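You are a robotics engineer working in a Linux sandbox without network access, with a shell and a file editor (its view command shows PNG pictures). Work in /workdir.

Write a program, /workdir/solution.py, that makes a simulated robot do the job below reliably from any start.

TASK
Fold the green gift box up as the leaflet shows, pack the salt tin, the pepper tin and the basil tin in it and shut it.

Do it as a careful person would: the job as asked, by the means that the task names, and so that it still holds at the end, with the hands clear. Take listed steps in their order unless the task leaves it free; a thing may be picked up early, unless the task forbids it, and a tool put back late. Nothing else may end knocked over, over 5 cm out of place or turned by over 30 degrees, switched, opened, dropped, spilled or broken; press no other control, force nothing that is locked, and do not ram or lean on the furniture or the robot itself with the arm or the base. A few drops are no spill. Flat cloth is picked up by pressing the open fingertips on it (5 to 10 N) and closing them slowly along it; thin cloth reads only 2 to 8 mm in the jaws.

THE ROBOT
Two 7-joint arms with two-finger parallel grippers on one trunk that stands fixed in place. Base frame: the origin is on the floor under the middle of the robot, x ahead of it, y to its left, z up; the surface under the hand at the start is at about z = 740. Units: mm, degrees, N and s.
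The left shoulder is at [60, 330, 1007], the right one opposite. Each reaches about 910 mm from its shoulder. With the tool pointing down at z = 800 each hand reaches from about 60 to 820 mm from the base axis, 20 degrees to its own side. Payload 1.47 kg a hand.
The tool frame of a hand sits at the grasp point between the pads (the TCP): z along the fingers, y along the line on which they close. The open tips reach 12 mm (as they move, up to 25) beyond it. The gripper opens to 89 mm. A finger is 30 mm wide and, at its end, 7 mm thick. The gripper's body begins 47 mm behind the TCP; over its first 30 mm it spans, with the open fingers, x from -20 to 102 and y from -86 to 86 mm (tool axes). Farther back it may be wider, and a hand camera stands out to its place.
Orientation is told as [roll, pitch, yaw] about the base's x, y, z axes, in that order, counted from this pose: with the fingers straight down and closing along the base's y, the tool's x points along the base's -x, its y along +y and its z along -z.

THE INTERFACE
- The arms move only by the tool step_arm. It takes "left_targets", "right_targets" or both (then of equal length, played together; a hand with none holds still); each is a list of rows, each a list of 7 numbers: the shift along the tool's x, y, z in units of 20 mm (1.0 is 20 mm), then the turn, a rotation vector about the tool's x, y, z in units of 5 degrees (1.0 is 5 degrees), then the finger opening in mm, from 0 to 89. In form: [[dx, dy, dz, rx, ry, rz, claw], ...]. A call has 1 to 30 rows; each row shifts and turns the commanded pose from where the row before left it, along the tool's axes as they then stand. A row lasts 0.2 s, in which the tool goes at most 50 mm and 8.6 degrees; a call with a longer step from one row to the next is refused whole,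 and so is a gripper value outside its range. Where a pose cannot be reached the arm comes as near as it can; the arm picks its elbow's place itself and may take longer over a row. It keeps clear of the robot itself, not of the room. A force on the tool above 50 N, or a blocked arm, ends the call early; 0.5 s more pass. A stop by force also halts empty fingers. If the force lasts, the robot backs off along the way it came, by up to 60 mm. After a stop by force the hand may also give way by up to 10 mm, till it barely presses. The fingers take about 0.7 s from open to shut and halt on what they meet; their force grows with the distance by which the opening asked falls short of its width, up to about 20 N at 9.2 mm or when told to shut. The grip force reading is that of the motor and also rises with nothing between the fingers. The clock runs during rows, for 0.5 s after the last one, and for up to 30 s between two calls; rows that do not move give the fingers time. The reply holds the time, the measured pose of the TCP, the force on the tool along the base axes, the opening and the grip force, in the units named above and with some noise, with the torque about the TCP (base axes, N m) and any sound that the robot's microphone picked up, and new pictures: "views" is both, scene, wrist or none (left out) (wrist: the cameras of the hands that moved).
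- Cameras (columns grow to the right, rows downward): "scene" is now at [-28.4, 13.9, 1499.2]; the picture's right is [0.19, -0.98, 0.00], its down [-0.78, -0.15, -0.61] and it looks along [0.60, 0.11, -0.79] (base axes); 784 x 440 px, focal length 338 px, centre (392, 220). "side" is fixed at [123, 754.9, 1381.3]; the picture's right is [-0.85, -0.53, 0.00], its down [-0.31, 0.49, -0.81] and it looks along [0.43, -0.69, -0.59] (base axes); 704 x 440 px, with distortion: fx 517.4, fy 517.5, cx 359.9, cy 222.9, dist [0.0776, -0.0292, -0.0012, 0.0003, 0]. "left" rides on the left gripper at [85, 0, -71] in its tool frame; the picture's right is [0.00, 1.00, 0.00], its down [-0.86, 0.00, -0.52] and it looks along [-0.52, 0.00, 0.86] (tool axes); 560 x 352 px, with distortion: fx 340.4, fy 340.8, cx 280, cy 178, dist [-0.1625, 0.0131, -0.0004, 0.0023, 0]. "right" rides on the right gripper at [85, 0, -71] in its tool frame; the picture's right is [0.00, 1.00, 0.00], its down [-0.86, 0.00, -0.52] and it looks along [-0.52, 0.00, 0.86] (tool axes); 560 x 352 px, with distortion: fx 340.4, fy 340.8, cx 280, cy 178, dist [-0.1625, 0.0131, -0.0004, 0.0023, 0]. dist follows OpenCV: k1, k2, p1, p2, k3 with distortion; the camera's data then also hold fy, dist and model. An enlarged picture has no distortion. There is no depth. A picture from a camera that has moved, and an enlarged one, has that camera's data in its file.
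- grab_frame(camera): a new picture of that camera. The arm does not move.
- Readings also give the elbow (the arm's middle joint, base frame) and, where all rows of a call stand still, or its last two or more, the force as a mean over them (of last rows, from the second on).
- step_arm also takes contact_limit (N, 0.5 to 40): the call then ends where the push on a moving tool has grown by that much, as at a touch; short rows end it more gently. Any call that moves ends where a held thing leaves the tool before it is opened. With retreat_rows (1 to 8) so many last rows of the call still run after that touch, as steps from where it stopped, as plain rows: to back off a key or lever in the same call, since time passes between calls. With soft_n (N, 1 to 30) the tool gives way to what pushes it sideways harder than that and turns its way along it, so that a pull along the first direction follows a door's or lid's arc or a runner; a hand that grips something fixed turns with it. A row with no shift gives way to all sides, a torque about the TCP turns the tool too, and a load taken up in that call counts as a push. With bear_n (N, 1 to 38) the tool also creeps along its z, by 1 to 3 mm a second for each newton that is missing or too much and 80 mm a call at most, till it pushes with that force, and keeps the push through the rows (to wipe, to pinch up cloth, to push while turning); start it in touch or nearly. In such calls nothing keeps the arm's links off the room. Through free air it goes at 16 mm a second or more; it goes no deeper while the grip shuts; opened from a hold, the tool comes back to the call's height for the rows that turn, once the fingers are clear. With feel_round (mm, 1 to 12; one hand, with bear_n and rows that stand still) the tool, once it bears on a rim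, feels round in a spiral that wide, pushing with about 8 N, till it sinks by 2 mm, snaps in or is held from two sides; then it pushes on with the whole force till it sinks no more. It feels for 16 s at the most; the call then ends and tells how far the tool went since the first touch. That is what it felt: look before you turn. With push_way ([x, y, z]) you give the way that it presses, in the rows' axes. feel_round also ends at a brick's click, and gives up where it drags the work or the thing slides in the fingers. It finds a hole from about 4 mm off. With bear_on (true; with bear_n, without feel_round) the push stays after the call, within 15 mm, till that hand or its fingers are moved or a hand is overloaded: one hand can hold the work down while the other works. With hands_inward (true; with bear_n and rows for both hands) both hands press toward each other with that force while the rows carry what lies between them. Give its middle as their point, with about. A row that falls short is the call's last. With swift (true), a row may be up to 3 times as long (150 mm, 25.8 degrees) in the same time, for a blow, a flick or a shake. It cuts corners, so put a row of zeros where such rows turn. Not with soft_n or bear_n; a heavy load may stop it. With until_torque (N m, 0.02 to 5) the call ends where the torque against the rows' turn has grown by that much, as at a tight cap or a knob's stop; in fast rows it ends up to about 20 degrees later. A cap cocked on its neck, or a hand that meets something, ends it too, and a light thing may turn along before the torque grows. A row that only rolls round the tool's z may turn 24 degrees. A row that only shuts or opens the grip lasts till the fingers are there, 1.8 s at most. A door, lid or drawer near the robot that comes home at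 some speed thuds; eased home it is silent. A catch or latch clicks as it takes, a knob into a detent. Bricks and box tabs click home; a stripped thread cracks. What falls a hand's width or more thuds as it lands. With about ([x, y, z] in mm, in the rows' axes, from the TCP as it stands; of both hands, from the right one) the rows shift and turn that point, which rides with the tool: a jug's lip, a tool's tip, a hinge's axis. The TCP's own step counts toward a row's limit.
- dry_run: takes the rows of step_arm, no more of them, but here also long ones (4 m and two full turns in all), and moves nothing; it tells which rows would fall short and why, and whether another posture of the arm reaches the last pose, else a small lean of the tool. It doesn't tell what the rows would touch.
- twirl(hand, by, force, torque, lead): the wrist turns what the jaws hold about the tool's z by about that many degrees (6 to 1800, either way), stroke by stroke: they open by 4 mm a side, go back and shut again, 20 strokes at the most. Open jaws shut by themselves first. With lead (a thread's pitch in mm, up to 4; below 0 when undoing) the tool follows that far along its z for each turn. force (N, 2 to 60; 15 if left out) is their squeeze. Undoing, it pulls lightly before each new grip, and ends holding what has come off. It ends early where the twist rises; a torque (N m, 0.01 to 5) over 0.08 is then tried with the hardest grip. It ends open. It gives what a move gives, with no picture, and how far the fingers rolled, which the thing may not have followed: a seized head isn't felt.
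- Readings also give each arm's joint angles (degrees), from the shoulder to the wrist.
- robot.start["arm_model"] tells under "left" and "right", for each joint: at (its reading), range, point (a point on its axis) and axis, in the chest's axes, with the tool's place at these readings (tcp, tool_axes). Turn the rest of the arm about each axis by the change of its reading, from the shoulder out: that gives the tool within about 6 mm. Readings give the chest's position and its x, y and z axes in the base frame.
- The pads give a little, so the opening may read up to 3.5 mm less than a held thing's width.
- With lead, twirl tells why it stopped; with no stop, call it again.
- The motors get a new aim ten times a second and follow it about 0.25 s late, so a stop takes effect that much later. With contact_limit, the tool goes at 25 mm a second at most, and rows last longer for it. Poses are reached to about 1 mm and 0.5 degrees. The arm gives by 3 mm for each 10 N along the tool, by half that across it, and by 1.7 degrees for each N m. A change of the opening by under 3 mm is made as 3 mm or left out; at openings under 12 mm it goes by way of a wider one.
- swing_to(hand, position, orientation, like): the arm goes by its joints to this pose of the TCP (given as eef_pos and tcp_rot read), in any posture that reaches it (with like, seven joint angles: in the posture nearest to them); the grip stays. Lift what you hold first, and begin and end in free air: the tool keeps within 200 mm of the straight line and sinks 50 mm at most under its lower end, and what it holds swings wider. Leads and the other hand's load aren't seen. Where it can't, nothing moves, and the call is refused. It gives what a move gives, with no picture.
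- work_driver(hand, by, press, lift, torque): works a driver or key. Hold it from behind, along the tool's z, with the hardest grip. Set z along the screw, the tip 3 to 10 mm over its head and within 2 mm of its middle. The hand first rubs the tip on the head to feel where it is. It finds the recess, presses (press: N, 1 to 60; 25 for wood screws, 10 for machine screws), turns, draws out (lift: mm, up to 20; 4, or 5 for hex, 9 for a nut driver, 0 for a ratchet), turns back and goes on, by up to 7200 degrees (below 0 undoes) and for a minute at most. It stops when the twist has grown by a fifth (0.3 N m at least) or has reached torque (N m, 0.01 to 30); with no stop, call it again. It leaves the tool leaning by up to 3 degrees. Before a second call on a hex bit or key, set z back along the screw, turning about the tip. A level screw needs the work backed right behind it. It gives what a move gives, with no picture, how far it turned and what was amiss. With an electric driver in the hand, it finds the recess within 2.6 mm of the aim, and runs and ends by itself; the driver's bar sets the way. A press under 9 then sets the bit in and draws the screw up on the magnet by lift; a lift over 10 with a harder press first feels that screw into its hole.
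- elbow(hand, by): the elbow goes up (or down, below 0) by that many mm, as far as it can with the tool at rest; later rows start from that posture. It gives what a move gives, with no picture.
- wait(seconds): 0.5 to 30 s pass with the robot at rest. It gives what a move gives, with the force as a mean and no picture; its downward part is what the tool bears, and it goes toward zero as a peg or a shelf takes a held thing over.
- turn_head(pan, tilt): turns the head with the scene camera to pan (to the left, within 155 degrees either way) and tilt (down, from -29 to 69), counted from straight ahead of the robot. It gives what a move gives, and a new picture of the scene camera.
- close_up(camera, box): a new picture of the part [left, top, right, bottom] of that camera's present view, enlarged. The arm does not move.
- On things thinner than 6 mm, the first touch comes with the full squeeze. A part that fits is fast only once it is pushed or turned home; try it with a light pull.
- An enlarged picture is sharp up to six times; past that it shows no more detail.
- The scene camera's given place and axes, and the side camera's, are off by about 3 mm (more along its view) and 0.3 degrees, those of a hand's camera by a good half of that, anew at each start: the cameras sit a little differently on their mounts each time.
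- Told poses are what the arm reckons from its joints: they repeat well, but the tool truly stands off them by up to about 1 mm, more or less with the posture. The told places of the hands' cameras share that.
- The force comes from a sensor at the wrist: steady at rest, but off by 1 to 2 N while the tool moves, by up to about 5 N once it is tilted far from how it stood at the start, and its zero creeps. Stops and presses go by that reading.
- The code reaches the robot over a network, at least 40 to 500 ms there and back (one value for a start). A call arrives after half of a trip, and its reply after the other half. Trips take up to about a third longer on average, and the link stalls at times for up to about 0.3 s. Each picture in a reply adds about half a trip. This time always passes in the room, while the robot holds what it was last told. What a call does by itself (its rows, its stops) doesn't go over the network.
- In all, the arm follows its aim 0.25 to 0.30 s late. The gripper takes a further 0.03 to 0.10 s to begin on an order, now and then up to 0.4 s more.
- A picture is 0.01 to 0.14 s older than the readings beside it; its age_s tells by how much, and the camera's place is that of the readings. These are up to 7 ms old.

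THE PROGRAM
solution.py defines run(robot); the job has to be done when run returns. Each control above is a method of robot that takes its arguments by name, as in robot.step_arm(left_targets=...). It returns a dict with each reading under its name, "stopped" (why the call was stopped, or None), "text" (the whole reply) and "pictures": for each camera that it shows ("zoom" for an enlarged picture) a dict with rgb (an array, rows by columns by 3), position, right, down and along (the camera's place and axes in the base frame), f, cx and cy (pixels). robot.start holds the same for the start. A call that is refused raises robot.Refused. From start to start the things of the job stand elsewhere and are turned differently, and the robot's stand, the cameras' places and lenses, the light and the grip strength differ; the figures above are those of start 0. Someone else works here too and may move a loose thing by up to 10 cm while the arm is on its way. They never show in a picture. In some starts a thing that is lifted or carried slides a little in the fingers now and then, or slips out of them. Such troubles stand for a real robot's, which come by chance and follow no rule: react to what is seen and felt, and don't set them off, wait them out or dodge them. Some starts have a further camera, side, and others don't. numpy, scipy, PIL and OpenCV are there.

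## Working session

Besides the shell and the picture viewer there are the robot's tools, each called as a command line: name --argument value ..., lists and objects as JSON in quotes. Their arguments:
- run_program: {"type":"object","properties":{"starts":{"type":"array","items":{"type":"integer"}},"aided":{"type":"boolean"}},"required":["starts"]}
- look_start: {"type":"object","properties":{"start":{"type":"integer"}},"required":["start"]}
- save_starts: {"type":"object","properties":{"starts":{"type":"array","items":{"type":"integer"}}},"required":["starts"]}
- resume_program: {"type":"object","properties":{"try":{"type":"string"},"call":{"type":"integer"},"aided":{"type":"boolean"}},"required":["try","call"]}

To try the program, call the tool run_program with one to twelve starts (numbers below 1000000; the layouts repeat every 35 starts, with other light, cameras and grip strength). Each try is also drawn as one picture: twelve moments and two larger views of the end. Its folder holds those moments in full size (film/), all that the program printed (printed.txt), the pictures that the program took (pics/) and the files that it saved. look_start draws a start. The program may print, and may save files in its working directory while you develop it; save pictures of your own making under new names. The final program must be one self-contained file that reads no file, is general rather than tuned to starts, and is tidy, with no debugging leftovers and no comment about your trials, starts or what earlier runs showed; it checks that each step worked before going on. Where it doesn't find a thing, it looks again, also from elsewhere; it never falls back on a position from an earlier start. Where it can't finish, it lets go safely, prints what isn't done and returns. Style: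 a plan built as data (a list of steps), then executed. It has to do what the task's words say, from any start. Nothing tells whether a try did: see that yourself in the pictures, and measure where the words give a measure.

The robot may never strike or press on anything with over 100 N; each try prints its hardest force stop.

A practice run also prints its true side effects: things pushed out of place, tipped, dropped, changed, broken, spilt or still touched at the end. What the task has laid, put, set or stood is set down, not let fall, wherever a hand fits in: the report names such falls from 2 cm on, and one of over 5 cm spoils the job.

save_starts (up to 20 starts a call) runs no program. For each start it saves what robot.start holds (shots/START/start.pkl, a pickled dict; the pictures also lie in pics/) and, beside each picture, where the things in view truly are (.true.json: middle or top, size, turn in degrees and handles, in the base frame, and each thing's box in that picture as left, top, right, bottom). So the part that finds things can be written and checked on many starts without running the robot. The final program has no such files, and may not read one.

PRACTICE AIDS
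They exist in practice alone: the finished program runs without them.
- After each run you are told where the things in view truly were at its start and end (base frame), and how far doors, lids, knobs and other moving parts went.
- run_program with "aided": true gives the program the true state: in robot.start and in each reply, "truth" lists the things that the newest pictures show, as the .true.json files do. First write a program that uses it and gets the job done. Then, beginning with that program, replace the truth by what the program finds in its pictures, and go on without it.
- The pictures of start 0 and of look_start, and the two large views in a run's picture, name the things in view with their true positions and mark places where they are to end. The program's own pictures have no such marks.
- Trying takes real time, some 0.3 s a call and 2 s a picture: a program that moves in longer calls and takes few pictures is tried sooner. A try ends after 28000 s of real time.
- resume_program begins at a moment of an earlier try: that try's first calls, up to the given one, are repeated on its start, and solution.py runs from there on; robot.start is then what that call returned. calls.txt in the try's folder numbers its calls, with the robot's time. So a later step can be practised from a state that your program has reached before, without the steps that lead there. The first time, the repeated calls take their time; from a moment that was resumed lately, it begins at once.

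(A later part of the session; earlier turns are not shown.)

View /tmp/v/ends.png

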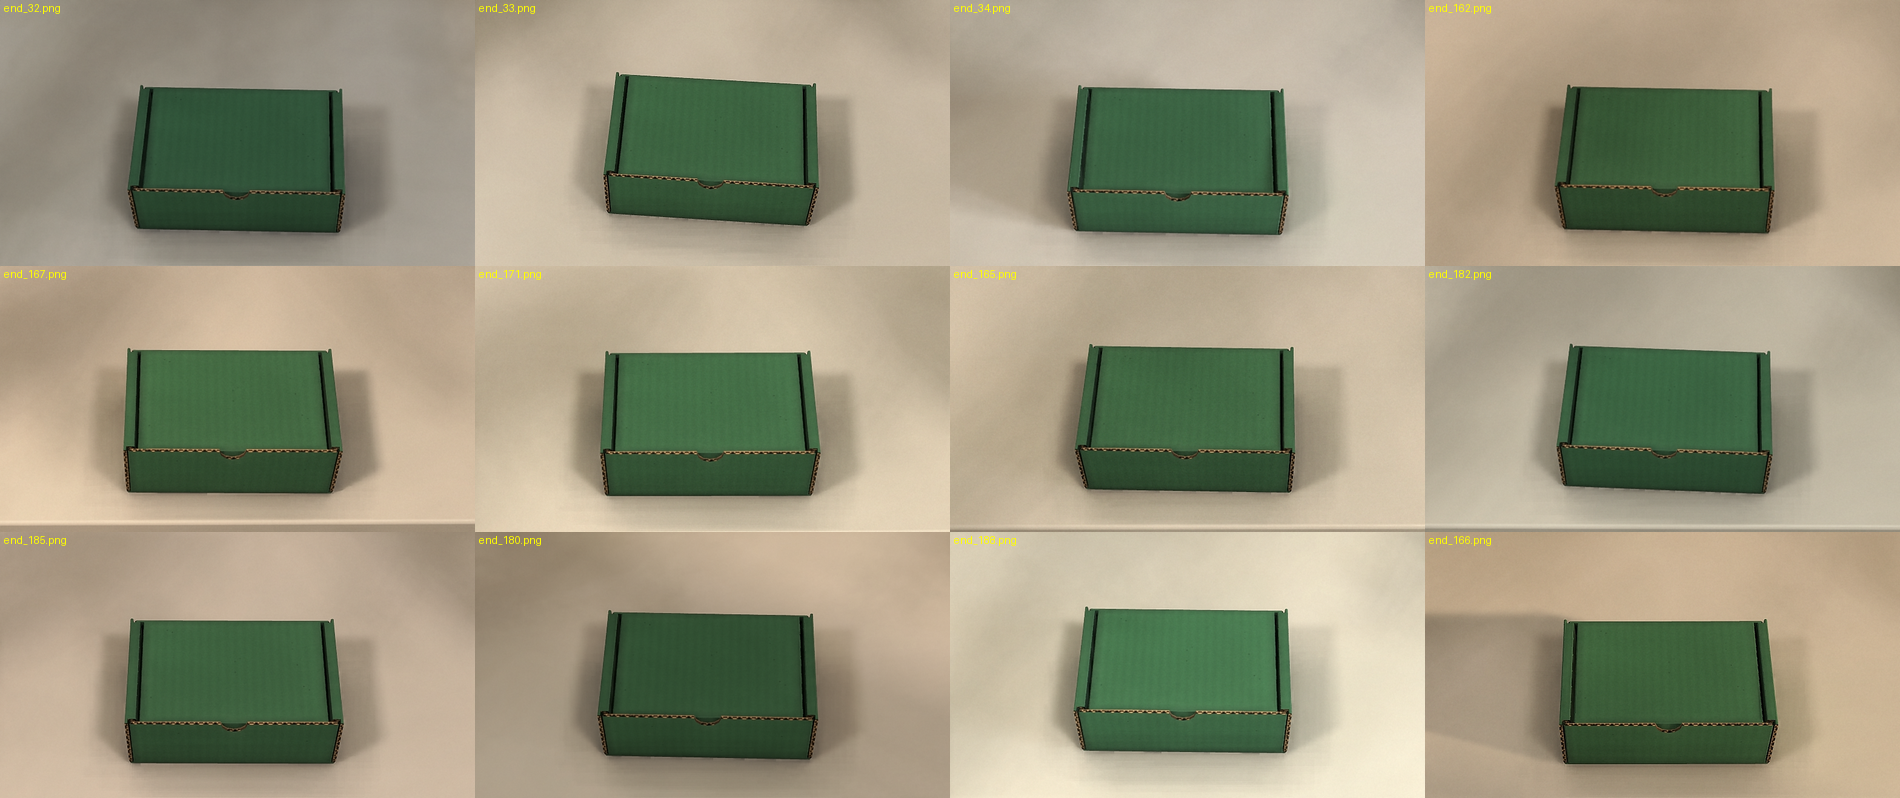

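```bash
cd /workdir && sed -n 60,620p solution.py
```

```text
def span(start, end, step):
    """Values from start to end, both included, at most step apart."""
    return np.linspace(start, end, int(np.ceil(abs(end - start) / step)) + 1)


def turn_about(axis, angle):
    return cv2.Rodrigues(np.asarray(axis, float) * np.radians(angle) / norm(axis))[0]


def from_rpy(roll, pitch, yaw):
    return Rotation.from_euler("xyz", [roll, pitch, yaw], degrees=True).as_matrix() @ TOOL_DOWN


def to_rpy(axes):
    return Rotation.from_matrix(axes @ TOOL_DOWN).as_euler("xyz", degrees=True).tolist()


def tool_axes(along, camera_side):
    """Tool axes with the fingers along a direction and the hand's camera toward another."""
    z = along / norm(along)
    x = camera_side - z * (camera_side @ z)
    x = x / norm(x)
    return np.c_[x, np.cross(z, x), z]


def tip_reach(gap):
    """How far the fingertips stand beyond the TCP at an opening."""
    return float(np.interp(gap, [0, 10, 20, 40, 60, 75, 89], [24.6, 25.2, 25.3, 24.2, 21.3, 17.6, 12.3]))


class Place(namedtuple("Place", "x y yaw")):
    """Where a thing lies on the table. The box at yaw 0 has its front wall toward the robot."""

    @property
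    def origin(self):
        return vec(self.x, self.y, TABLE_Z)

    @property
    def axes(self):
        return turn_about(Z, self.yaw - 90)

    def points(self, local):
        return self.origin + np.asarray(local, float) @ self.axes.T

    def local(self, points):
        return (np.asarray(points, float) - self.origin) @ self.axes


# ---------------------------------------------------------------- the blank and the tins

Panel = namedtuple("Panel", "parent hinge axis outline")


def blank_panels():
    """The panels of the flat blank, parents first; each turns inward about its hinge."""
    def whole(half):
        return half + [(-u, v) for u, v in half[::-1]]

    panels = {
        "floor": (None, (0, 0), (1, 0), whole([(88.3, -54), (88.3, 54)])),
        "front": ("floor", (0, -54), (-1, 0), whole([(4, -107.5), (10, -116.5), (85, -116.5), (85, -54)])),
        "back": ("floor", (0, 54), (1, 0), whole([(85, 54), (85, 117)])),
        "lid": ("back", (0, 117), (1, 0), whole([(77, 117), (77, 222)])),
        "tuck": ("lid", (0, 222), (1, 0), whole([(72, 222), (72, 258), (66, 272), (52, 278)])),
    }
    ear = [(85, 56.5), (134.5, 56.5), (134.5, 98.5), (109, 112.5), (85, 114)]
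    wing = [(77, 120), (88, 122), (100, 129), (112, 140), (130, 164), (130, 196), (77, 215)]
    for side, sign in SIGN.items():
        for name, parent, hinge, outline in (
                ("front ear", "front", 85, [(u, -v) for u, v in ear]),
                ("back ear", "back", 85, ear),
                ("outer", "floor", 88.3, [(88.3, -55), (151.3, -55), (151.3, 55), (88.3, 55)]),
                ("top", f"{side} outer", 151.3, [(151.3, -55), (158.2, -55), (158.2, 55), (151.3, 55)]),
                ("inner", f"{side} top", 158.2, [(158.2, -51), (219.5, -48), (219.5, 48), (158.2, 51)]),
                ("wing", "lid", 77, wing)):
            panels[f"{side} {name}"] = (parent, (sign * hinge, 0), (0, -sign),
                                        [(sign * u, v) for u, v in outline])
    result = {}
    for name, (parent, hinge, axis, outline) in panels.items():
        corners = np.c_[np.array(outline, float), np.full(len(outline), CARD / 2)]
        if np.cross(corners, np.roll(corners, -1, 0))[:, 2].sum() < 0:
            corners = corners[::-1]
        result[name] = Panel(parent, vec(*hinge, CARD / 2), vec(*axis, 0), corners)
    return result


def cut_edges(name):
    """Which edges of a panel are cut, and so show the brown core, rather than creased."""
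    outline = PANELS[name].outline
    middles = (outline + np.roll(outline, -1, 0)) / 2
    cut = np.ones(len(outline), bool)
    for other, panel in PANELS.items():
        if other == name or panel.parent == name:
            cut &= np.linalg.norm(np.cross(middles - panel.hinge, panel.axis), axis=1) > 0.5
    return cut


def panel_frames(place, angles):
    """The turn and shift that take each panel from the flat blank to the base frame."""
    frames = {}
    for name, panel in PANELS.items():
        turn, shift = frames.get(panel.parent, (place.axes, place.origin))
        if angles.get(name):
            fold = turn_about(panel.axis, angles[name])
            turn, shift = turn @ fold, shift + turn @ (panel.hinge - fold @ panel.hinge)
        frames[name] = turn, shift
    return frames


PANELS = blank_panels()
CUT = {name: cut_edges(name) for name in PANELS}
BLANK_RIM = np.vstack([np.linspace(a, b, int(norm(b - a) / 12) + 2) for panel in PANELS.values()
                       for a, b in zip(panel.outline, np.roll(panel.outline, -1, 0))])
TINS = ("salt", "pepper", "basil")
TIN_SIZE = vec(40, 70, 18)
TIN_CORNERS = np.array(list(itertools.product((-0.5, 0.5), repeat=3))) * TIN_SIZE
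TIN_LABEL = TIN_CORNERS[[1, 3, 7, 5]] * (0.8, 0.88, 1)


class FlatTin(Place):
    """A tin that lies on its base or on its label."""
    width, height = TIN_SIZE[[0, 2]]


class StandingTin(Place):
    """A tin that has come to stand on its long edge, its label toward +u."""
    width, height = TIN_SIZE[[2, 0]]


# ---------------------------------------------------------------- sight

def ramp(values, low, high):
    return np.clip((values - low) / (high - low), 0, 1)


def level_grid(xs, ys, z):
    return np.stack(np.meshgrid(xs, ys, [z], indexing="ij"), -1)[:, :, 0]


class View:
    """A picture with its camera, its colours balanced so that the table is white."""

    def __init__(self, picture, shift=(0, 0, 0), turn=np.eye(3)):
        self.position = np.array(picture["position"], float) + shift
        self.axes = turn @ np.c_[picture["right"], picture["down"], picture["along"]]
        self.focal = vec(picture["f"], picture.get("fy", picture["f"]))
        self.centre = vec(picture["cx"], picture["cy"])
        self.bend = picture.get("dist", (0, 0))[:2]
        rgb = cv2.GaussianBlur(picture["rgb"].astype(np.float32), (0, 0), 0.8) + 4
        pixels = rgb[::4, ::4].reshape(-1, 3)
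        low, high = np.percentile(pixels[:, 2], (70, 90))
        pixels = pixels[(pixels[:, 2] >= low) & (pixels[:, 2] <= high)]
        self.rgb = rgb / np.median(pixels, 0)
        self.size = rgb.shape[1::-1]

    def project(self, points):
        local = (points - self.position) @ self.axes
        flat = local[..., :2] / np.maximum(local[..., 2:], 1)
        r2 = np.minimum((flat ** 2).sum(-1, keepdims=True), 2)
        return flat * (1 + self.bend[0] * r2 + self.bend[1] * r2 ** 2) * self.focal + self.centre

    def sample(self, image, points):
        return cv2.remap(image, (self.project(points) - 0.5).astype(np.float32), None, cv2.INTER_LINEAR)

    def from_above(self, image, xs, ys, z=TABLE_Z):
        """The image laid on a level plane: rows follow xs and columns ys."""
        return self.sample(image, level_grid(xs, ys, z))

    def polygon(self, points):
        return np.round((self.project(points) - 0.5) * 16).astype(np.int32)

    def green(self):
        r, g, b = cv2.split(self.rgb)
        return ramp(1 - r / g, 0.07, 0.22) * ramp(b / g, 0.2, 0.35) * (1 - ramp(b / g, 0.97, 1.05))

    def brown(self):
        r, g, b = cv2.split(self.rgb)
        return ramp(1 - b / r, 0.12, 0.28) * ramp(r / g, 0.9, 1.05)

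    def dark(self):
        return 1 - ramp(self.rgb.max(2), 0.2, 0.35)

    def tin_colour(self, tin):
        r, g, b = cv2.split(self.rgb)
        if tin == "salt":
            return ramp(b / np.maximum(r / 1.1, g), 1.12, 1.35) * ramp(b / r, 1.15, 1.4) * ramp(b, 0.15, 0.25)
        if tin == "pepper":
            return ramp(r / np.maximum(g, b), 1.2, 1.6) * ramp(b / g, 0.68, 0.85) * ramp(r, 0.1, 0.18)
        return ramp(g / b, 1.35, 1.8) * ramp(r / g, 0.95, 1.05) * ramp(g, 0.12, 0.2)


def climb(score, values, moves, rounds, passes=4):
    """Coordinate search. A move is a direction in the values; a round is (step, reach in steps)."""
    values = np.array(values, float)
    best = score(values)
    for step, reach in rounds:
        for _ in range(passes):
            before = best
            for move in moves:
                start = values
                for k in (*range(-reach, 0), *range(1, reach + 1)):
                    tried = start + move * step * k
                    result = score(tried)
                    if result > best:
                        best, values = result, tried
            if best == before:
                break
    return values, best


class BoxMatch:
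    """Scores a drawing of the box against the green faces and brown cut edges in a picture."""

    def __init__(self, view, ignored=()):
        self.view = view
        green, brown, dark = view.green(), view.brown(), view.dark()
        self.green = green
        face = np.maximum(2 * green - 1, np.maximum(brown, dark) - 1).astype(np.float32)
        for outline in ignored:
            cv2.fillPoly(face, [view.polygon(outline)], 0, shift=4)
        self.face = cv2.GaussianBlur(face, (0, 0), 1.5)
        self.edge = (self.face + 6 * cv2.GaussianBlur(brown, (0, 0), 1.5) - 0.5).astype(np.float32)

    def draw(self, place, angles):
        view, canvas, layers = self.view, np.zeros(self.green.shape, np.uint8), []
        for name, (turn, shift) in panel_frames(place, angles).items():
            corners = PANELS[name].outline @ turn.T + shift
            depth = np.inf if name == "floor" else norm(corners.mean(0) - view.position)
            layers.append((depth, name, corners, turn[:, 2]))
        for _, name, corners, normal in sorted(layers, key=lambda layer: -layer[0]):
            sight = view.position - corners
            half = normal * np.copysign(CARD / 2, sight[0] @ normal)
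            near, far = view.polygon(np.array([corners + half, corners - half]))
            facing = (np.cross(np.roll(corners, -1, 0) - corners, normal) * sight).sum(1) > 0
            cv2.fillPoly(canvas, [near], 1, shift=4)
            for i in np.flatnonzero(facing):
                j = (i + 1) % len(near)
                cv2.fillConvexPoly(canvas, np.array([near[i], near[j], far[j], far[i]]),
                                   2 if CUT[name][i] else 1, shift=4)
        return canvas

    def score(self, place, angles):
        canvas = self.draw(place, angles)
        return float(np.vdot(self.face, canvas == 1) + np.vdot(self.edge, canvas == 2))

    def agreement(self, place, angles):
        """How much greener the picture is just inside the drawing's outline than just outside it."""
        body = (self.draw(place, angles) > 0).astype(np.uint8)
        size = np.sqrt(body.sum())
        depth = (cv2.distanceTransform(body, cv2.DIST_L2, 3) - cv2.distanceTransform(1 - body, cv2.DIST_L2, 3))
        inside, outside = ((sign * depth > 0.015 * size) & (sign * depth < 0.06 * size) for sign in (1, -1))
        if size < 40 or not outside.any():
            return 0.0
        return float(self.green[inside].mean() - self.green[outside].mean())


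def fit_box(match, place, angles, free):
    """Refines the box's place, and the angles named in free within their (low, high) limits."""
    names = list(free)
    low, high = np.array([free[name] for name in names]).reshape(-1, 2).T

    def score(values):
        if (values[3:] < low).any() or (values[3:] > high).any():
            return -np.inf
        return match.score(Place(*values[:3]), {**angles, **dict(zip(names, values[3:]))})

    unit = np.eye(3 + len(names))
    slides, folds = [unit[0], unit[1], unit[2] * 0.5], list(unit[3:] * 1.5)
    chained = [folds[i] - folds[names.index(PANELS[name].parent)] for i, name in enumerate(names)
               if PANELS[name].parent in names and PANELS[name].axis[0]]
    sways = [unit[0] + folds[names.index("lid")] / 2] if "lid" in names else []
    values = [*place, *np.clip([angles[name] for name in names], low, high)]
    values, _ = climb(score, values, slides, ((4, 3), (1.5, 2)))
    values, _ = climb(score, values, folds + chained, ((2, 60),), passes=2)
    values, _ = climb(score, values, sways, ((2, 6),), passes=1)
    values, _ = climb(score, values, slides + folds + chained + sways, ((1.5, 3), (0.6, 2), (0.25, 1)))
    return Place(*values[:3]), {**angles, **dict(zip(names, values[3:]))}


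def search_box(view, table, angles):
    """Finds the box's outline anywhere on the table, at any yaw."""
    xs, ys = np.arange(-150, 1250, 5.0), np.arange(-900, 900, 5.0)
    seen = view.from_above(2 * view.green() - 1, xs, ys).astype(np.float32)
    seen[xs > table.front + 600] = 0
    best, middle = (-np.inf, None), vec(table.front + 200, 0, TABLE_Z)
    for yaw in range(-180, 180, 4):
        pattern = np.zeros((141, 141), np.float32)
        for name, (turn, shift) in panel_frames(Place(*middle[:2], yaw), angles).items():
            rays = PANELS[name].outline @ turn.T + shift - view.position
            shadow = view.position + rays * (TABLE_Z - view.position[2]) / rays[:, 2:] - middle
            cv2.fillPoly(pattern, [np.round(shadow[:, 1::-1] / 5 + 70).astype(np.int32)], 1)
        _, score, _, (column, row) = cv2.minMaxLoc(cv2.matchTemplate(seen, pattern, cv2.TM_CCORR))
        if score > best[0]:
            best = score, Place(xs[row + 70], ys[column + 70], yaw)
    return best[1]


class Table(namedtuple("Table", "front left right")):
    """The table's edges, and the places on it where the box is worked on."""

    @property
    def area(self):
        """The middle of the part that the hands reach, and how far that goes along u and v."""
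        return Place(self.front + 255, (self.left + self.right) / 2, 0), ((self.left - self.right) / 2 + 10, 265)

    @property
    def work(self):
        """Where both hands have room to turn, and the box stands well on the table."""
        return Place(max(490, self.front + 100), (self.left + self.right) / 4, 0)

    @property
    def flat(self):
        """Where the flat lid stays well short of the leaflet."""
        return self.work._replace(x=min(self.work.x, self.front + 150))

    @property
    def edge(self):
        """Where the front wall juts out, so that a finger gets under it."""
        return self.work._replace(x=self.front + 81)


def find_table(view):
    """The front and side edges of the white table, which stands square to the robot."""
    xs, ys = np.arange(200, 700, 1.0), np.arange(-620, 620, 2.0)
    blue = np.log(view.from_above(view.rgb[..., 2].copy(), xs, ys) + 0.02)
    blue = np.ma.masked_where(view.from_above(view.green(), xs, ys) > 0.3, blue)
    along = np.ma.median(blue[:, abs(ys) < 270], 1).filled(0)
    rise = int(np.argmax((along[16:] - along[:-16])[:280])) + 8
    top = np.median(along[rise + 25:rise + 45])
    front = xs[rise + 25 - np.argmax(along[rise + 25::-1] < top - 0.1)]
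    across = np.ma.median(blue[(xs > front + 15) & (xs < front + 200)], 0).filled(0)
    fall, middles = across[:-8] - across[8:], ys[4:-4]
    left = middles[np.argmax(np.where(middles > 200, fall, -9))]
    right = middles[np.argmin(np.where(middles < -200, fall, 9))]
    return Table(front, left, right)


def find_drawings(view, table):
    """The outlines of the leaflet's green drawings, where the head sees them on the table's plane."""
    xs, ys = table.front + np.arange(450, 900, 2.0), np.arange(-450, 450, 2.0)
    green = cv2.dilate(np.uint8(view.from_above(view.green(), xs, ys) > 0.3), np.ones((3, 3)))
    contours, _ = cv2.findContours(green, cv2.RETR_EXTERNAL, cv2.CHAIN_APPROX_SIMPLE)
    return [np.array([(xs[row], ys[column], TABLE_Z) for column, row in contour[:, 0]]) for contour in contours]


def spot_tin(view, tin, middle, reach, floor=0.0):
    """The middle of the strongest patch of a tin's colour within reach (u, v) of a place, or None."""
    grid = level_grid(*[np.arange(-half - 50, half + 50, 2.0) for half in reach], floor + TIN_SIZE[2] / 2)
    seen = view.sample(view.tin_colour(tin), middle.points(grid)) * (abs(grid[..., :2]) <= reach).all(-1)
    weight = cv2.GaussianBlur(seen, (0, 0), 12)
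    _, patches = cv2.connectedComponents(np.uint8(weight > weight.max() / 2))
    x, y, _ = middle.points(grid[patches == patches.flat[weight.argmax()]].mean(0))
    return Place(x, y, 0) if weight.max() > 0.02 else None


def match_tin(view, colour, near, floor, roll):
    """The score, place and drawing that best fit a tin rolled by an angle about its long axis."""
    kind, turn = StandingTin if roll == 90 else FlatTin, turn_about(Y, roll)
    corners, label = (points @ turn.T + Z * (floor + kind.height / 2) for points in (TIN_CORNERS, TIN_LABEL))
    evidence = colour - np.float32(0.25) * (view.rgb.min(2) > 0.45)

    def drawing(values):
        place, canvas = Place(*values), np.zeros(colour.shape, np.uint8)
        cv2.fillConvexPoly(canvas, cv2.convexHull(view.polygon(place.points(corners))), 1, shift=4)
        if (place.local(view.position) - label[0]) @ turn @ Z > 0:
            cv2.fillConvexPoly(canvas, view.polygon(place.points(label)), 2, shift=4)
        return canvas

    def score(values):
        canvas = drawing(values)
        return float(np.vdot(evidence, canvas == 1) + 0.3 * np.vdot(colour, canvas == 2))

    def on_top(image, reach):
        offsets = np.arange(-reach, reach + 1.0)
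        return view.from_above(image, near.x + offsets, near.y + offsets, TABLE_Z + floor + TIN_SIZE[2])

    def slid(yaw):
        pattern = on_top(np.float32(drawing((near.x, near.y, yaw)) == 1), 65)
        _, best, _, (column, row) = cv2.minMaxLoc(cv2.matchTemplate(on_top(evidence, 100), pattern, cv2.TM_CCORR))
        return best, (near.x + row - 35, near.y + column - 35, yaw)

    _, rough = max(map(slid, range(0, 360 if roll == 90 else 180, 5)))
    values, best = climb(score, rough, np.diag([1, 1, 2.0]), ((1.5, 2), (0.5, 2)))
    return best, kind(*values), drawing(values)


def fit_tin(view, tin, near, floor=0.0, rolls=(0, 90, 180)):
    """The place of a tin near a spot, found by its coloured rim and sides, or None."""
    colour = view.tin_colour(tin).astype(np.float32)
    _, place, whole = max((match_tin(view, colour, near, floor, roll) for roll in rolls), key=lambda fit: fit[0])
    shown = whole * (view.green() < 0.5)
    if (shown > 0).sum() > 0.4 * (whole > 0).sum() and colour[shown == 1].mean() > 0.3:
        return place
    return None


# ---------------------------------------------------------------- arms

ONE_CARD, DOUBLE_WALL = (1.2, 6), (6, 14)


class Pose(namedtuple("Pose", "point axes gap")):
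    """A place of the TCP, the tool's axes and the finger opening."""

    def moved(self, offset):
        return self._replace(point=self.point + offset)

    def backed(self, distance):
        return self.moved(-self.axes[:, 2] * distance)

    def opened(self, gap):
        return self._replace(gap=gap)


def tip_pose(tip, axes, gap=0):
    """The pose that has the middle between the fingertips at a point."""
    return Pose(tip - axes[:, 2] * tip_reach(gap), axes, gap)


def from_shoulder(hand, point):
    return vec(point[0] - 60, point[1] + SIGN[hand] * 330, 0)


def table_pose(hand, point, axes, gap):
    """Fingers with their lowest corner at a point's height, leant in where it is far to reach."""
    outward = from_shoulder(hand, point)
    axes = turn_about(np.cross(outward, Z), np.clip((norm(outward) - 680) / 6, 0, 14)) @ axes
    return tip_pose(point + Z * (abs(axes[2, :2]) @ (16, gap / 2 + 6.5)), axes, gap)


class Arms:
    """Moves the hands through poses given in the base frame."""

    REST_JOINTS = [-75.0, 45.0, 85.0, 130.0, -45.0, 65.0, -90.0]

    def __init__(self, robot):
        self.robot = robot
        self.reading = dict(robot.start)
        self.clicks = 0
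        self.opening = dict.fromkeys(HANDS, 30)
        self.aim = {hand: self.measured(hand, min(self.gap(hand), 89)) for hand in HANDS}

    def call(self, control, **arguments):
        try:
            reply = getattr(self.robot, control)(**arguments)
        except self.robot.Refused as refusal:
            raise Trouble(f"{control} was refused: {refusal}") from None
        self.reading.update(reply)
        self.clicks += reply["text"].count("click")
        return reply

    def gap(self, hand):
        return max(float(self.reading[f"{hand}_finger_gap"]), 0.0)

    def force(self, hand):
        return vec(*self.reading[f"{hand}_wrist_force"])

    def measured(self, hand, gap):
        """Where the hand is, less what the arm gives under its load."""
        axes = from_rpy(*self.reading[f"{hand}_tcp_rot"])
        give = axes @ (axes.T @ self.force(hand) * (0.15, 0.15, 0.3))
        return Pose(vec(*self.reading[f"{hand}_eef_pos"]) - give, axes, gap)

    def path(self, hand, poses, step=40):
        """The poses with rows of at most step mm and 8 degrees between them."""
        rows, last = [], self.aim[hand]
        for pose in poses:
            shift = pose.point - last.point
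            turn = Rotation.from_matrix(last.axes.T @ pose.axes).as_rotvec()
            count = max(1, int(np.ceil(max(norm(shift) / step, np.degrees(norm(turn)) / 8))))
            rows += [Pose(last.point + shift * t, last.axes @ Rotation.from_rotvec(turn * t).as_matrix(), pose.gap)
                     for t in np.arange(1, count + 1) / count]
            last = pose
        return rows

    def targets(self, hand, poses):
        rows, last = [], self.aim[hand]
        for pose in poses:
            shift = last.axes.T @ (pose.point - last.point)
            turn = Rotation.from_matrix(last.axes.T @ pose.axes).as_rotvec(degrees=True)
            rows.append([float(value) for value in (*shift / 20, *turn / 5, np.clip(pose.gap, 0, 89))])
            last = pose
        return rows

    def play(self, poses, step=40, loose=False, **options):
        """Moves hands together, each through its list of poses; tells whether a touch ended it.

        A call that falls a little short of a row is taken up again, a few times at most.
        """
        for _ in range(6 + max(map(len, poses.values())) // 30):
            paths = {hand: self.path(hand, way, step) for hand, way in poses.items()}
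            length = max(map(len, paths.values()))
            paths = {hand: path + path[-1:] * (length - len(path)) for hand, path in paths.items()}
            rows = {f"{hand}_targets": self.targets(hand, path[:30]) for hand, path in paths.items()}
            reply = self.call("step_arm", **rows, **options)
            stop = reply["stopped"] or ""
            short = re.search(r"\(row (\d+):.*short by ([\d.]+) mm and ([\d.]+)", reply["text"])
            ended = re.search(r"row (\d+)", stop) or short
            done = int(ended[1]) if ended else min(length, 30)
            for hand, path in paths.items():
                last = path[done - 1]
                self.aim[hand] = self.measured(hand, last.gap) if ended or "bear_n" in options else last
            if "as much as was asked" in stop:
                return True
            if stop and "held thing" not in stop:
                raise Trouble(stop)
            if done == length and not stop:
                if not short or max(float(short[2]), float(short[3])) < 8:
                    return False
                break
            poses = {hand: path[done - bool(stop):] for hand, path in paths.items()}
        if not loose:
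            raise Trouble("a pose is out of reach")
        return False

    def move(self, hand, *poses, **options):
        return self.play({hand: poses}, **options)

    def shift(self, hand, offset, **options):
        return self.move(hand, self.aim[hand].moved(offset), **options)

    def grip(self, hand, gap):
        self.move(hand, *[self.aim[hand].opened(gap)] * 3)

    def check_hold(self, hand, thickness):
        if not thickness[0] <= self.gap(hand) <= thickness[1]:
            raise Trouble(f"the {hand} hand has no proper hold")

    def slide_on(self, hand, pose, thickness=ONE_CARD):
        """Slides the open fingers over something as far as a pose, and shuts them on it."""
        self.opening[hand] = self.aim[hand].gap
        if self.move(hand, pose.opened(self.opening[hand]), step=20, contact_limit=6):
            raise Trouble(f"the {hand} hand met something on its way")
        self.grip(hand, pose.gap)
        self.wait(0.5)
        self.check_hold(hand, thickness)

    def take(self, hand, pose, gap, run_in, height, thickness=ONE_CARD):
        self.approach(hand, pose.backed(run_in).opened(gap), height)
        self.slide_on(hand, pose, thickness)

    def release(self, hand, gap, run_out):
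        self.grip(hand, gap)
        self.move(hand, self.aim[hand].backed(run_out), loose=True)

    def touch_down(self, hand, pose, limit, slow_from=8):
        """Lowers the hand to a little below a pose, slowly at the end; tells whether it touched."""
        return self.move(hand, *[pose.moved(Z * height) for height in span(slow_from, -7, 1.7)], contact_limit=limit)

    def hold_down(self, hand, pose, force, height):
        self.approach(hand, pose.moved(Z * 15), height)
        if not self.touch_down(hand, pose, 3):
            raise Trouble(f"the {hand} hand found nothing to hold down")
        self.press(hand, force, bear_on=True)

    def bend(self, hand, pose_at, start, top, end, dwell=8):
        """Takes a flap along its arc to top, lets the crease set, and follows it as it springs back."""
        try:
            self.move(hand, *map(pose_at, span(start, top, 8)), step=12)
            self.wait(dwell)
        finally:
```

```bash
cd /workdir && sed -n 620,1200p solution.py
```

```text
        finally:
            reached = min(span(end, top, 2), key=lambda angle: norm(pose_at(angle).point - self.aim[hand].point))
            self.move(hand, *map(pose_at, span(reached, end, 10)), step=15)

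    def downward(self, hand):
        return (self.aim[hand].axes.T @ -Z).tolist()

    def press(self, hand, force, gap=0, rows=2, **options):
        self.move(hand, *[self.aim[hand].opened(gap)] * rows, bear_n=force, push_way=self.downward(hand), **options)

    def wait(self, seconds):
        self.call("wait", seconds=seconds)

    def lift(self, hand, height):
        rise = TABLE_Z + height - self.aim[hand].point[2]
        if rise > 1:
            self.shift(hand, Z * rise, loose=True)

    def approach(self, hand, pose, height):
        """Goes to a pose from above, travelling at least height over the table."""
        self.lift(hand, height)
        if pose.point[2] < TABLE_Z + height:
            self.move(hand, pose.moved(Z * (TABLE_Z + height - pose.point[2])), loose=True)
        self.move(hand, pose)

    def set_elbow(self, hand, height):
        rise = TABLE_Z + height - self.reading[f"{hand}_elbow"][2]
        if abs(rise) > 20:
            self.call("elbow", hand=hand, by=float(rise))

    def reaches(self, hand, *poses):
        reply = self.call("dry_run", **{f"{hand}_targets": self.targets(hand, poses)})
        return "fall short" not in reply["text"]

    def rest(self, *hands):
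        """Takes the hands up and out of the head's view, each arm in its home posture."""
        for hand in hands:
            pose = Pose(vec(440, -SIGN[hand] * 340, TABLE_Z + 280), from_rpy(0, 0, -SIGN[hand] * 50),
                        self.aim[hand].gap)
            if norm(pose.point - self.aim[hand].point) > 1:
                self.lift(hand, 280)
                self.move(hand, pose, loose=True)
                for _ in range(3):
                    with contextlib.suppress(Trouble):
                        self.call("swing_to", hand=hand, position=pose.point.tolist(),
                                  orientation=to_rpy(pose.axes), like=self.REST_JOINTS)
                        self.aim[hand] = pose
                        break


Stance = namedtuple("Stance", "origin axes")


def rolled(place, hand, angle, pivot):
    """The box rolled about a line that runs along v, pivot mm out on a hand's side."""
    turn = turn_about(place.axes @ Y, SIGN[hand] * angle)
    point = place.points((SIGN[hand] * pivot, 0, 0))
    return Stance(point + turn @ (place.origin - point), turn @ place.axes)


class Side:
    """The box frame as one hand uses it, mirrored so that u grows toward that hand's side."""

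    def __init__(self, hand, box):
        self.origin, self.axes = box.origin, box.axes * (SIGN[hand], 1, 1)

    def way(self, u, v, z):
        return self.axes @ vec(u, v, z)

    def tool(self, along, camera_side):
        return tool_axes(self.axes @ along, self.axes @ camera_side)

    def lean(self, turn=0, out=0, back=0):
        """Fingers down with the camera toward the robot, turned inward, then leant out and back."""
        along = -vec(tan(out), tan(back), 1)
        axis = np.cross(-Z, along) / norm(along)
        tilt = turn_about(axis, np.degrees(np.arcsin(norm(axis)))) if norm(axis) > 1e-6 else np.eye(3)
        return self.tool(along, tilt @ vec(-sin(turn), -cos(turn), 0))

    def pose(self, tip, axes, gap=0, facing=None):
        """The fingertips' middle at tip, or their corner that stands out toward facing."""
        point = self.origin + self.axes @ np.asarray(tip, float)
        if facing is not None:
            corner = np.clip(8 * axes.T @ self.way(*facing), -1, 1)
            point = point - axes @ (corner * (15.5, gap / 2 + 6, 0))
        return tip_pose(point, axes, gap)


# ---------------------------------------------------------------- what is known of the job

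def angle_limits(name):
    return {"lid": (-45, 100), "tuck": (-10, 90)}.get(name, (-10, 115))


class Job:
    """The arms, and the state of the table, the box and the tins as last seen."""

    def __init__(self, robot):
        self.arms = Arms(robot)
        self.head = None
        self.head_error = np.zeros(3), np.eye(3)
        self.calibrated = False
        self.drawings = []
        self.table = self.place = None
        self.angles = dict.fromkeys(PANELS, 0.0)
        self.loose = set()
        self.overbend = {}
        self.latched = set()
        self.tins = {}
        self.packed = {}

    def side(self, hand):
        return Side(hand, self.place)

    def other_tins(self, tin):
        """The places of the tins on the table, this one aside."""
        return [place for name, place in self.tins.items() if name != tin and name not in self.packed]

    def head_view(self, points):
        """An enlarged picture from the head that takes in the points."""
        pixels = self.head.project(np.asarray(points, float))
        low, high = np.maximum(pixels.min(0), 0), np.minimum(pixels.max(0), self.head.size)
        reply = self.arms.call("close_up", camera="scene", box=[int(edge) for edge in (*low, *high)])
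        return View(reply["pictures"]["zoom"], *self.head_error)

    def hand_view(self, hand):
        self.arms.wait(0.5)
        return View(self.arms.call("grab_frame", camera=hand)["pictures"][hand])

    def table_view(self):
        front, left, right = self.table
        return self.head_view([(x, y, TABLE_Z) for x in (front - 70, front + 560) for y in (left + 30, right - 30)])

    def box_view(self, place):
        frames = panel_frames(place, self.angles)
        corners = np.vstack([PANELS[name].outline @ turn.T + shift for name, (turn, shift) in frames.items()])
        return self.head_view(np.vstack([corners + (50, 50, 40), corners - (50, 50, 0)]))

    def other_views(self):
        """Pictures of the table from the hands' cameras, for what the head does not see."""
        for x, y, hand in itertools.product((330, 560), (60, 300), HANDS):
            self.arms.move(hand, Pose(vec(x, -SIGN[hand] * y, TABLE_Z + 300), from_rpy(0, 0, -SIGN[hand] * 10), 89))
            view = self.hand_view(hand)
            self.arms.rest(hand)
            yield view

    def sightings(self):
        """Views of the box, each with a rough place: where it was, then wherever it turns up."""
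        if self.place:
            yield self.box_view(self.place), self.place
        for _ in range(2):
            place = search_box(self.table_view(), self.table, self.angles)
            yield self.box_view(place), place
        for view in self.other_views():
            yield view, search_box(view, self.table, self.angles)

    def look(self, moved=()):
        """Measures the box's place and the creases just moved; other loose ones may have crept."""
        self.loose |= set(moved)
        free = {name: angle_limits(name) if name in moved else (angle - 12, angle + 12)
                for name, angle in self.angles.items() if name in self.loose}
        for view, rough in self.sightings():
            match = BoxMatch(view, self.drawings)
            place, angles = fit_box(match, rough, self.angles, free)
            if match.agreement(place, angles) > 0.6 and apart(place, rough) < 40:
                self.place, self.angles = place, angles
                return
        raise Trouble("the box is not seen as expected")

    def find_tins(self, tins):
        """Finds tins on the table; those that are hidden are sought with the hands' cameras."""
        view = self.table_view()
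        for tin in tins:
            place = spot_tin(view, tin, *self.table.area)
            if place:
                around = place.points(TIN_CORNERS * (4, 2.3, 1) + Z * 15)
                place = fit_tin(self.head_view(around), tin, place)
            self.tins[tin] = place or self.seek_tin(tin)

    def seek_tin(self, tin):
        for view in self.other_views():
            place = spot_tin(view, tin, *self.table.area)
            place = place and fit_tin(view, tin, place)
            if place:
                return place
        raise Trouble(f"the {tin} tin is nowhere on the table")

    def top_angle(self, name, first, goal):
        """How far to bend a crease: a set angle at first, then more by what it fell short."""
        if name in self.overbend and self.angles[name] > 0.7 * goal:
            first = self.overbend[name] + (goal - self.angles[name]) / 0.6
        self.overbend[name] = min(first, 168)
        return self.overbend[name]


def survey(job):
    arms = job.arms
    arms.rest(*HANDS)
    job.head = View(arms.call("turn_head", pan=0, tilt=54)["pictures"]["scene"])
    job.table = find_table(job.head_view([(x, y, TABLE_Z) for x in (210, 840) for y in (-550, 550)]))
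    job.look()
    job.find_tins(TINS)


def calibrate(job):
    """Takes the head camera's mounting error out.

    Each hand's camera sees the flat blank from two opposite sides, which cancels its own
    error; the head camera is then shifted and turned till it agrees with their mean.
    """
    arms, seen = job.arms, []
    for hand in HANDS:
        for yaws in ((0,), (90, 180)):
            for yaw in yaws:
                axes = from_rpy(0, 0, -SIGN[hand] * yaw)
                arms.move(hand, Pose(job.place.points((0, 25, 225)) + axes[:, 0] * 70, axes, 0), loose=True)
            seen.append(fit_box(BoxMatch(job.hand_view(hand)), job.place, job.angles, {})[0])
        arms.rest(hand)
    job.look()
    true = Place(*np.mean(seen, 0))
    if np.ptp(seen, axis=0).max() > 16 or apart(true, job.place) > 22:
        raise Trouble("the cameras disagree about the blank")
    turn = turn_about(Z, true.yaw - job.place.yaw)
    shift = true.origin + turn @ (job.head.position - job.place.origin) - job.head.position
    error = true.origin - job.place.origin
    job.table = Table(*(job.table + error[[0, 1, 1]]))
    job.head_error, job.place, job.calibrated = (shift, turn), true, True
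    behind = [(job.table.front + x, y, TABLE_Z) for x in (450, 900) for y in (-450, 450)]
    job.drawings = find_drawings(job.head_view(behind), job.table)


# ---------------------------------------------------------------- moving tins

BESIDE_BOX = 260
SQUEEZE = 12


def nearer_hand(place):
    return LEFT if place.y > 0 else RIGHT


def grip_yaw(hand, place):
    return wrap(place.yaw + SIGN[hand] * 60, 180) - SIGN[hand] * 60


def tin_grip(hand, place, pitch=0):
    """The grip across a tin on the table, the hand pitched toward its camera's side."""
    tip, axes = place.points(Z * (place.height - 15.5)), from_rpy(0, -pitch, grip_yaw(hand, place))
    return table_pose(hand, tip, axes, place.width).opened(place.width - SQUEEZE)


def tipped_grip(hand, place, goal):
    """Leans a standing tin so far that, let go, it comes to lie at a goal with its label up."""
    goal = place._replace(x=goal.x, y=goal.y, yaw=place.yaw - grip_yaw(hand, place))
    grip, turn = tin_grip(hand, goal), turn_about(goal.axes @ Y, -40)
    point = goal.points(X * goal.height / 2) + turn @ (grip.point - goal.points(-X * goal.width / 2))
    return Pose(point, turn @ grip.axes, grip.gap)


def cramped(job, tin):
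    """Whether another tin leaves the fingers no room beside a tin, or the folded box the hand."""
    place = job.tins[tin]
    u, v, _ = job.place.local(place.origin)
    room = 140 if isinstance(place, StandingTin) else BESIDE_BOX - 15
    return (any(apart(place, other) < 70 for other in job.other_tins(tin))
            or bool(job.latched) and abs(u) < room and -175 < v < 290)


def lower_onto(arms, hand, pose):
    """Brings the fingertips down, along the fingers and slowly, till they touch at or before a pose."""
    above = pose.moved(Z * 8)
    arms.approach(hand, above.backed(120), 200)
    arms.move(hand, above.backed(65), step=20)
    if not (arms.move(hand, above, step=3, contact_limit=2.5) or arms.touch_down(hand, pose, 2.5)):
        raise Trouble(f"the {hand} hand found nothing under it")


def drag_tin(arms, hand, pose, offset):
    """Sets the shut fingertips on a tin's top at a pose, and draws the tin along."""
    lower_onto(arms, hand, pose)
    arms.press(hand, 5)
    arms.move(hand, arms.aim[hand].moved(offset), step=5, bear_n=5, push_way=arms.downward(hand))
    arms.shift(hand, Z * 20, step=10)
    arms.move(hand, arms.aim[hand].backed(90))


def sight_tin(job, hand, tin, pitch=0):
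    """Finds a tin anew with the hand's camera, from close above it."""
    for _ in range(3):
        expected = job.tins[tin]
        job.arms.approach(hand, tin_grip(hand, expected, pitch).backed(100).opened(60), 200)
        view = job.hand_view(hand)
        place = spot_tin(view, tin, expected, (130, 130))
        place = place and fit_tin(view, tin, place)
        if not place:
            raise Trouble(f"the {tin} tin is not where it was")
        job.tins[tin] = place
        if apart(place, expected) < 20 or cramped(job, tin):
            return


def held_width(grip):
    return grip.gap + SQUEEZE - 5, grip.gap + SQUEEZE + 5


def check_tin_held(arms, hand):
    arms.check_hold(hand, held_width(arms.aim[hand]))


def lift_tin(arms, hand, place, pitch=0):
    grip = tin_grip(hand, place, pitch)
    arms.take(hand, grip, place.width + 20, 30, 0, held_width(grip))
    arms.shift(hand, Z * 35, step=15)
    check_tin_held(arms, hand)


def set_down(arms, hand, pose, gap):
    """Lowers a held tin till it touches, and lets go of it."""
    check_tin_held(arms, hand)
    arms.move(hand, pose.moved(Z * 20), step=20)
    check_tin_held(arms, hand)
    arms.touch_down(hand, pose, 3.5)
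    arms.grip(hand, gap)
    arms.move(hand, arms.aim[hand].backed(25), step=12)


def clearance(tin, points):
    outside = np.maximum(abs(tin.local(points)[:, :2]) - TIN_SIZE[:2] / 2, 0)
    return np.linalg.norm(outside, axis=1).min()


def free_spot(job, hand, tin, busy):
    """The nearest spot in easy reach that is clear of the busy points and of the other tins."""
    front, left, right = job.table
    others = job.other_tins(tin)
    spots = [FlatTin(x, y, 0) for x in span(front + 55, front + 410, 15) for y in span(right + 40, left - 40, 10)]
    for margin in (28, 14):
        for spot in sorted(spots, key=lambda spot: apart(spot, job.tins[tin])):
            if (nearer_hand(spot) == hand and 305 < norm(from_shoulder(hand, spot)) < 690
                    and all(apart(spot, other) > 95 for other in others) and clearance(spot, busy) > margin):
                return spot
    raise Trouble(f"there is no room for the {tin} tin")


def park_tin(job, tin, busy):
    """Lays a tin on a free spot; one that cannot be gripped where it is gets dragged there."""
    arms, hand = job.arms, nearer_hand(job.tins[tin])
    if not cramped(job, tin):
        sight_tin(job, hand, tin)
    place, goal = job.tins[tin], free_spot(job, hand, tin, busy)
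    if cramped(job, tin):
        side = Side(hand, place._replace(yaw=0))
        top = table_pose(hand, place.points(Z * place.height), side.lean(0, 22), 0)
        drag_tin(arms, hand, top, goal.origin - place.origin)
        goal = goal._replace(yaw=place.yaw)
    else:
        pose = tipped_grip(hand, place, goal) if isinstance(place, StandingTin) else tin_grip(hand, goal)
        lift_tin(arms, hand, place)
        arms.move(hand, pose.moved(Z * 35), step=25)
        set_down(arms, hand, pose, place.width + 20)
    job.tins[tin] = goal
    arms.lift(hand, 120)


# ---------------------------------------------------------------- moving the flat blank

NOTCH = vec(134.5, 55, 0)
FINGER_ROOM = NOTCH + [(u, v, 0) for u in (15, 35, 52) for v in (15, 35, 52)]
SLIDE_STEP = 2.5  # mm a row; fingertips that rub the table chatter if they go faster


def turning_place(table, yaw):
    rim = Place(0, 0, yaw).points(BLANK_RIM)
    return Place(min(570, table.front + 200, table.front + 440 - rim[:, 0].max()), table.work.y - 60 * sin(yaw), yaw)


def cage_poses(hand, places, diagonal, slack):
    """Shut fingers in a notch between an ear and a side wall, going and turning with the blank."""
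    toward = vec(1, diagonal, 0)
    toward *= -SIGN[hand] * np.sign(places[0].axes[1] @ (toward * NOTCH))
    turn = -SIGN[hand] * (places[-1].yaw - places[0].yaw)
    yaw = -SIGN[hand] * np.clip(65, -10 - min(turn, 0), 135 - max(turn, 0))
    axes = places[0].axes.T @ from_rpy(0, 0, yaw)
    spot = toward * (NOTCH + abs(axes[:, :2]) @ (16, 6.3) + slack)
    return [table_pose(hand, place.points(spot), place.axes @ axes, 0) for place in places]


def next_leg(table, start, goal):
    """The diagonal to cage the blank by, and the places to which that hold takes it."""
    legs = []
    for diagonal in (1, -1):
        slant = wrap(start.yaw + 24 * diagonal, 180)
        turn = np.clip(slant + wrap(-start.yaw), -70, 70) - slant
        left_over = abs(wrap(start.yaw + turn))
        way = [turning_place(table, yaw) for yaw in wrap(start.yaw) + span(0, turn, 10) if abs(yaw) > 25]
        way = np.array([start._replace(yaw=wrap(start.yaw)), *way, *([goal] if left_over < 1 else [])])
        places = [Place(*way[0])]
        for a, b in zip(way, way[1:]):
            count = int((norm(b[:2] - a[:2]) + 3 * abs(b[2] - a[2])) / SLIDE_STEP) + 2
            places += [Place(*values) for values in np.linspace(a, b, count)[1:]]
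        cost = left_over + 5 * max(0, abs(slant) - 70) + abs(slant) / 100
        for hand in HANDS:
            spot = cage_poses(hand, [start], diagonal, 14)[0].point
            cost += 2 * max(0, table.front - spot[0]) + max(0, norm(from_shoulder(hand, spot)) - 720)
        legs.append((cost, diagonal, places))
    return min(legs)[1:]


def busy_points(job):
    """Points of the table that the blank will sweep or the hands will need while folding."""
    table, place = job.table, job.place
    points = [table.work.points([(u, v, 0) for u in span(-232, 232, 25) for v in span(-230, 55, 25)]),
              table.flat.points(BLANK_RIM)]
    for _ in range(3):
        diagonal, places = next_leg(table, place, table.flat)
        swept = np.vstack([BLANK_RIM, *[FINGER_ROOM * (sign, sign * diagonal, 1) for sign in (-1, 1)]])
        points += [step.points(swept) for step in places[::8]]
        place = places[-1]
    return np.vstack(points)


def tins_in_the_way(job):
    busy = busy_points(job)
    return [tin for tin in TINS if clearance(job.tins[tin], busy) < 6]


def make_room(job):
    busy = busy_points(job)
    for tin in tins_in_the_way(job):
        park_tin(job, tin, busy)


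def room_made(job):
    job.look()
    job.find_tins(TINS)
    return not tins_in_the_way(job)


def shift_blank(job, name):
    """Cages the blank between two fingertips and slides it a leg of the way to a named place.

    A short way is overshot, because the cage's play takes up most of it.
    """
    arms, slack, goal = job.arms, 8 if job.calibrated else 14, getattr(job.table, name)
    if apart(job.place, goal) < 18:
        goal = goal._replace(x=goal.x + (goal.x - job.place.x) / 2, y=goal.y + (goal.y - job.place.y) / 2)
    diagonal, places = next_leg(job.table, job.place, goal)
    nearer = span(slack, 2, SLIDE_STEP)
    closing = [(u, slack, 0) for u in nearer] + [(2, v, 0) for v in nearer]
    ways = {hand: [cage_poses(hand, places, diagonal, room)[0] for room in closing]
            + cage_poses(hand, places, diagonal, 2) for hand in HANDS}
    arms.play({hand: [way[0].moved(Z * 90), way[0].moved(Z * 30)] for hand, way in ways.items()}, loose=True)
    for hand, way in ways.items():
        if arms.touch_down(hand, way[0], 2):
            height = arms.aim[hand].point[2] - way[0].point[2]
            if height > 8:
                raise Trouble(f"the {hand} hand met something beside the blank")
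            ways[hand] = [pose.moved(Z * (height - 0.6)) for pose in way]
    arms.play(ways, loose=True, contact_limit=25)
    arms.play({hand: [arms.aim[hand].moved(Z * 80)] for hand in HANDS}, loose=True)
    job.place = places[-1]


def blank_placed(job, name):
    job.look()
    return apart(job.place, getattr(job.table, name)) < (10 if job.calibrated else 25) and abs(wrap(job.place.yaw)) < 4


# ---------------------------------------------------------------- front wall, back wall and ears

def fold_front(job):
    """Gets a fingertip under the jutting front wall and bends it over while the floor is held."""
    arms, holder, side = job.arms, job.side(LEFT), job.side(RIGHT)

    def pose_at(angle):
        along, inward = vec(0, -cos(angle), sin(angle)), vec(0, sin(angle), cos(angle))
        if angle < 56:
            edge = vec(35, -54, CARD / 2) + along * 62.5 - inward * CARD / 2
            return side.pose(edge + 24 * vec(0, sin(25), -cos(25)), side.lean(90, 12, -25),
                             facing=(0, cos(25), sin(25)))
        tip = vec(35, -54, CARD / 2) + along * np.interp(angle, (55, 90), (40, 50)) - inward * CARD / 2
        return side.pose(tip, side.lean(90, 12, np.interp(angle, (55, 110), (-35, -17))), facing=Y)

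    start = max(0, job.angles["front"] - 20) if job.angles["front"] > 45 else 0
    arms.hold_down(LEFT, holder.pose((15, 25, CARD), holder.lean(90, 20, 25), facing=-Z), 22, 120)
    arms.approach(RIGHT, pose_at(start).moved(side.way(0, -18, -9)), 60)
    arms.move(RIGHT, pose_at(start).moved(-Z * 9), step=10)
    arms.bend(RIGHT, pose_at, start, job.top_angle("front", 155, 88), 60)
    arms.rest(RIGHT)
    arms.shift(LEFT, Z * 25, step=6)


def front_grip(side, wall=90, out=30):
    """The grip on the front wall, from above and leant out to the hand's side."""
    up = vec(0, -cos(wall), sin(wall))
    return side.pose(vec(38, -54, CARD / 2) + up * 33, side.tool(-up * cos(out) - X * sin(out), -X))


def hold_front(job, hand, goal=None, out=30):
    """Takes the front wall, sets it upright and slides the box by it to a place."""
    arms = job.arms
    arms.take(hand, front_grip(job.side(hand), job.angles["front"], out), 40, 55, 140)
    job.place = goal or job.table.work
    arms.move(hand, front_grip(job.side(hand), 90, out).moved(Z), front_grip(job.side(hand), 90, out), step=15)
    arms.check_hold(hand, ONE_CARD)


def centre_box(job):
    """Brings the box back to its place if it has been moved."""
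    if apart(job.place, job.table.work) > 25 or abs(wrap(job.place.yaw)) > 8:
        hand = nearer_hand(job.place)
        hold_front(job, hand, out=0)
        job.arms.release(hand, 30, 70)
        job.arms.rest(hand)
        job.look()


def lid_hinge(wall, pull=0):
    """Where the lid's crease is, as (v, z), with the back wall at an angle."""
    return vec(54 + 63 * cos(wall) - pull, CARD / 2 + 63 * sin(wall))


def wing_grip(side, hinge, slope, skew):
    """The grip on a flat lid wing from the side, skewed toward the lid's top; the lid rises at slope."""
    along = vec(0, cos(slope), sin(slope))
    return side.pose(vec(88, *hinge) + along * 55, side.tool(-X * cos(skew) - along * sin(skew), along))


def upright_grip(side, wall, lid, skew=30):
    return wing_grip(side, lid_hinge(wall), wall + lid, skew)


def hold_wing(job, hand):
    job.arms.take(hand, upright_grip(job.side(hand), job.angles["back"], job.angles["lid"]), 85, 87, 230)


def lift_back(job):
    """Rolls the box so that a wing comes off the table, takes it, and draws the back wall up."""
    arms, wall, lid = job.arms, job.angles["back"], job.angles["lid"]
    most = min(28, 28 - wall / 2)
    hold_front(job, LEFT, job.table.flat, out=0)

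    def side(hand, roll):
        return Side(hand, rolled(job.place, LEFT, min(roll, most), 135))

    grip = upright_grip(side(RIGHT, most), wall, lid, 0)
    arms.approach(RIGHT, grip.backed(87).opened(60), 200)
    arms.call("elbow", hand=RIGHT, by=100)
    arms.move(LEFT, *[front_grip(side(LEFT, roll), out=0) for roll in span(4, most, 4)])
    arms.check_hold(LEFT, ONE_CARD)
    arms.slide_on(RIGHT, grip)
    way = [(28 - 22 * t, vec(-54 + 171 * cos(16.4 * t), CARD / 2 + 171 * sin(16.4 * t)), 28 * t)
           for t in np.linspace(0.15, 1, 7)]
    way += [(6, vec(v, 49.6), slope) for v, slope in ((104, 31), (98, 36), (94, 44), (91, 52))]
    way += [(max(0, 18.5 - angle / 4), lid_hinge(angle, 2.5) + (0, 1), angle + 8) for angle in range(56, 93, 6)]
    way = [row for row in way if row[2] >= wall + lid]
    arms.play({LEFT: [front_grip(side(LEFT, roll), out=0) for roll, _, _ in way],
               RIGHT: [wing_grip(side(RIGHT, roll), hinge, slope, 0) for roll, hinge, slope in way]}, step=15)
    arms.check_hold(RIGHT, ONE_CARD)
    arms.grip(RIGHT, 13)
    arms.move(RIGHT, upright_grip(job.side(RIGHT), 92, 8).opened(13))
    arms.grip(RIGHT, 0)
    arms.check_hold(RIGHT, ONE_CARD)
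    arms.release(LEFT, 30, 50)
    arms.shift(LEFT, job.side(LEFT).way(200, -60, 40))
    job.angles.update(back=92, lid=8)


def fold_back(job):
    """Bends the back wall over by the lid's wing, the elbow low so that the wrist can roll that far."""
    arms = job.arms
    if job.angles["back"] < 40:
        lift_back(job)
    else:
        centre_box(job)
        hold_wing(job, RIGHT)
    side, start, lid = job.side(RIGHT), job.angles["back"], job.angles["lid"]
    arms.set_elbow(RIGHT, 410)
    arms.bend(RIGHT, lambda wall: upright_grip(side, wall, np.interp(wall, (start, 140), (lid, 4))),
              start, min(job.top_angle("back", 142, 80), 150), 90, dwell=20)
    arms.check_hold(RIGHT, ONE_CARD)
```

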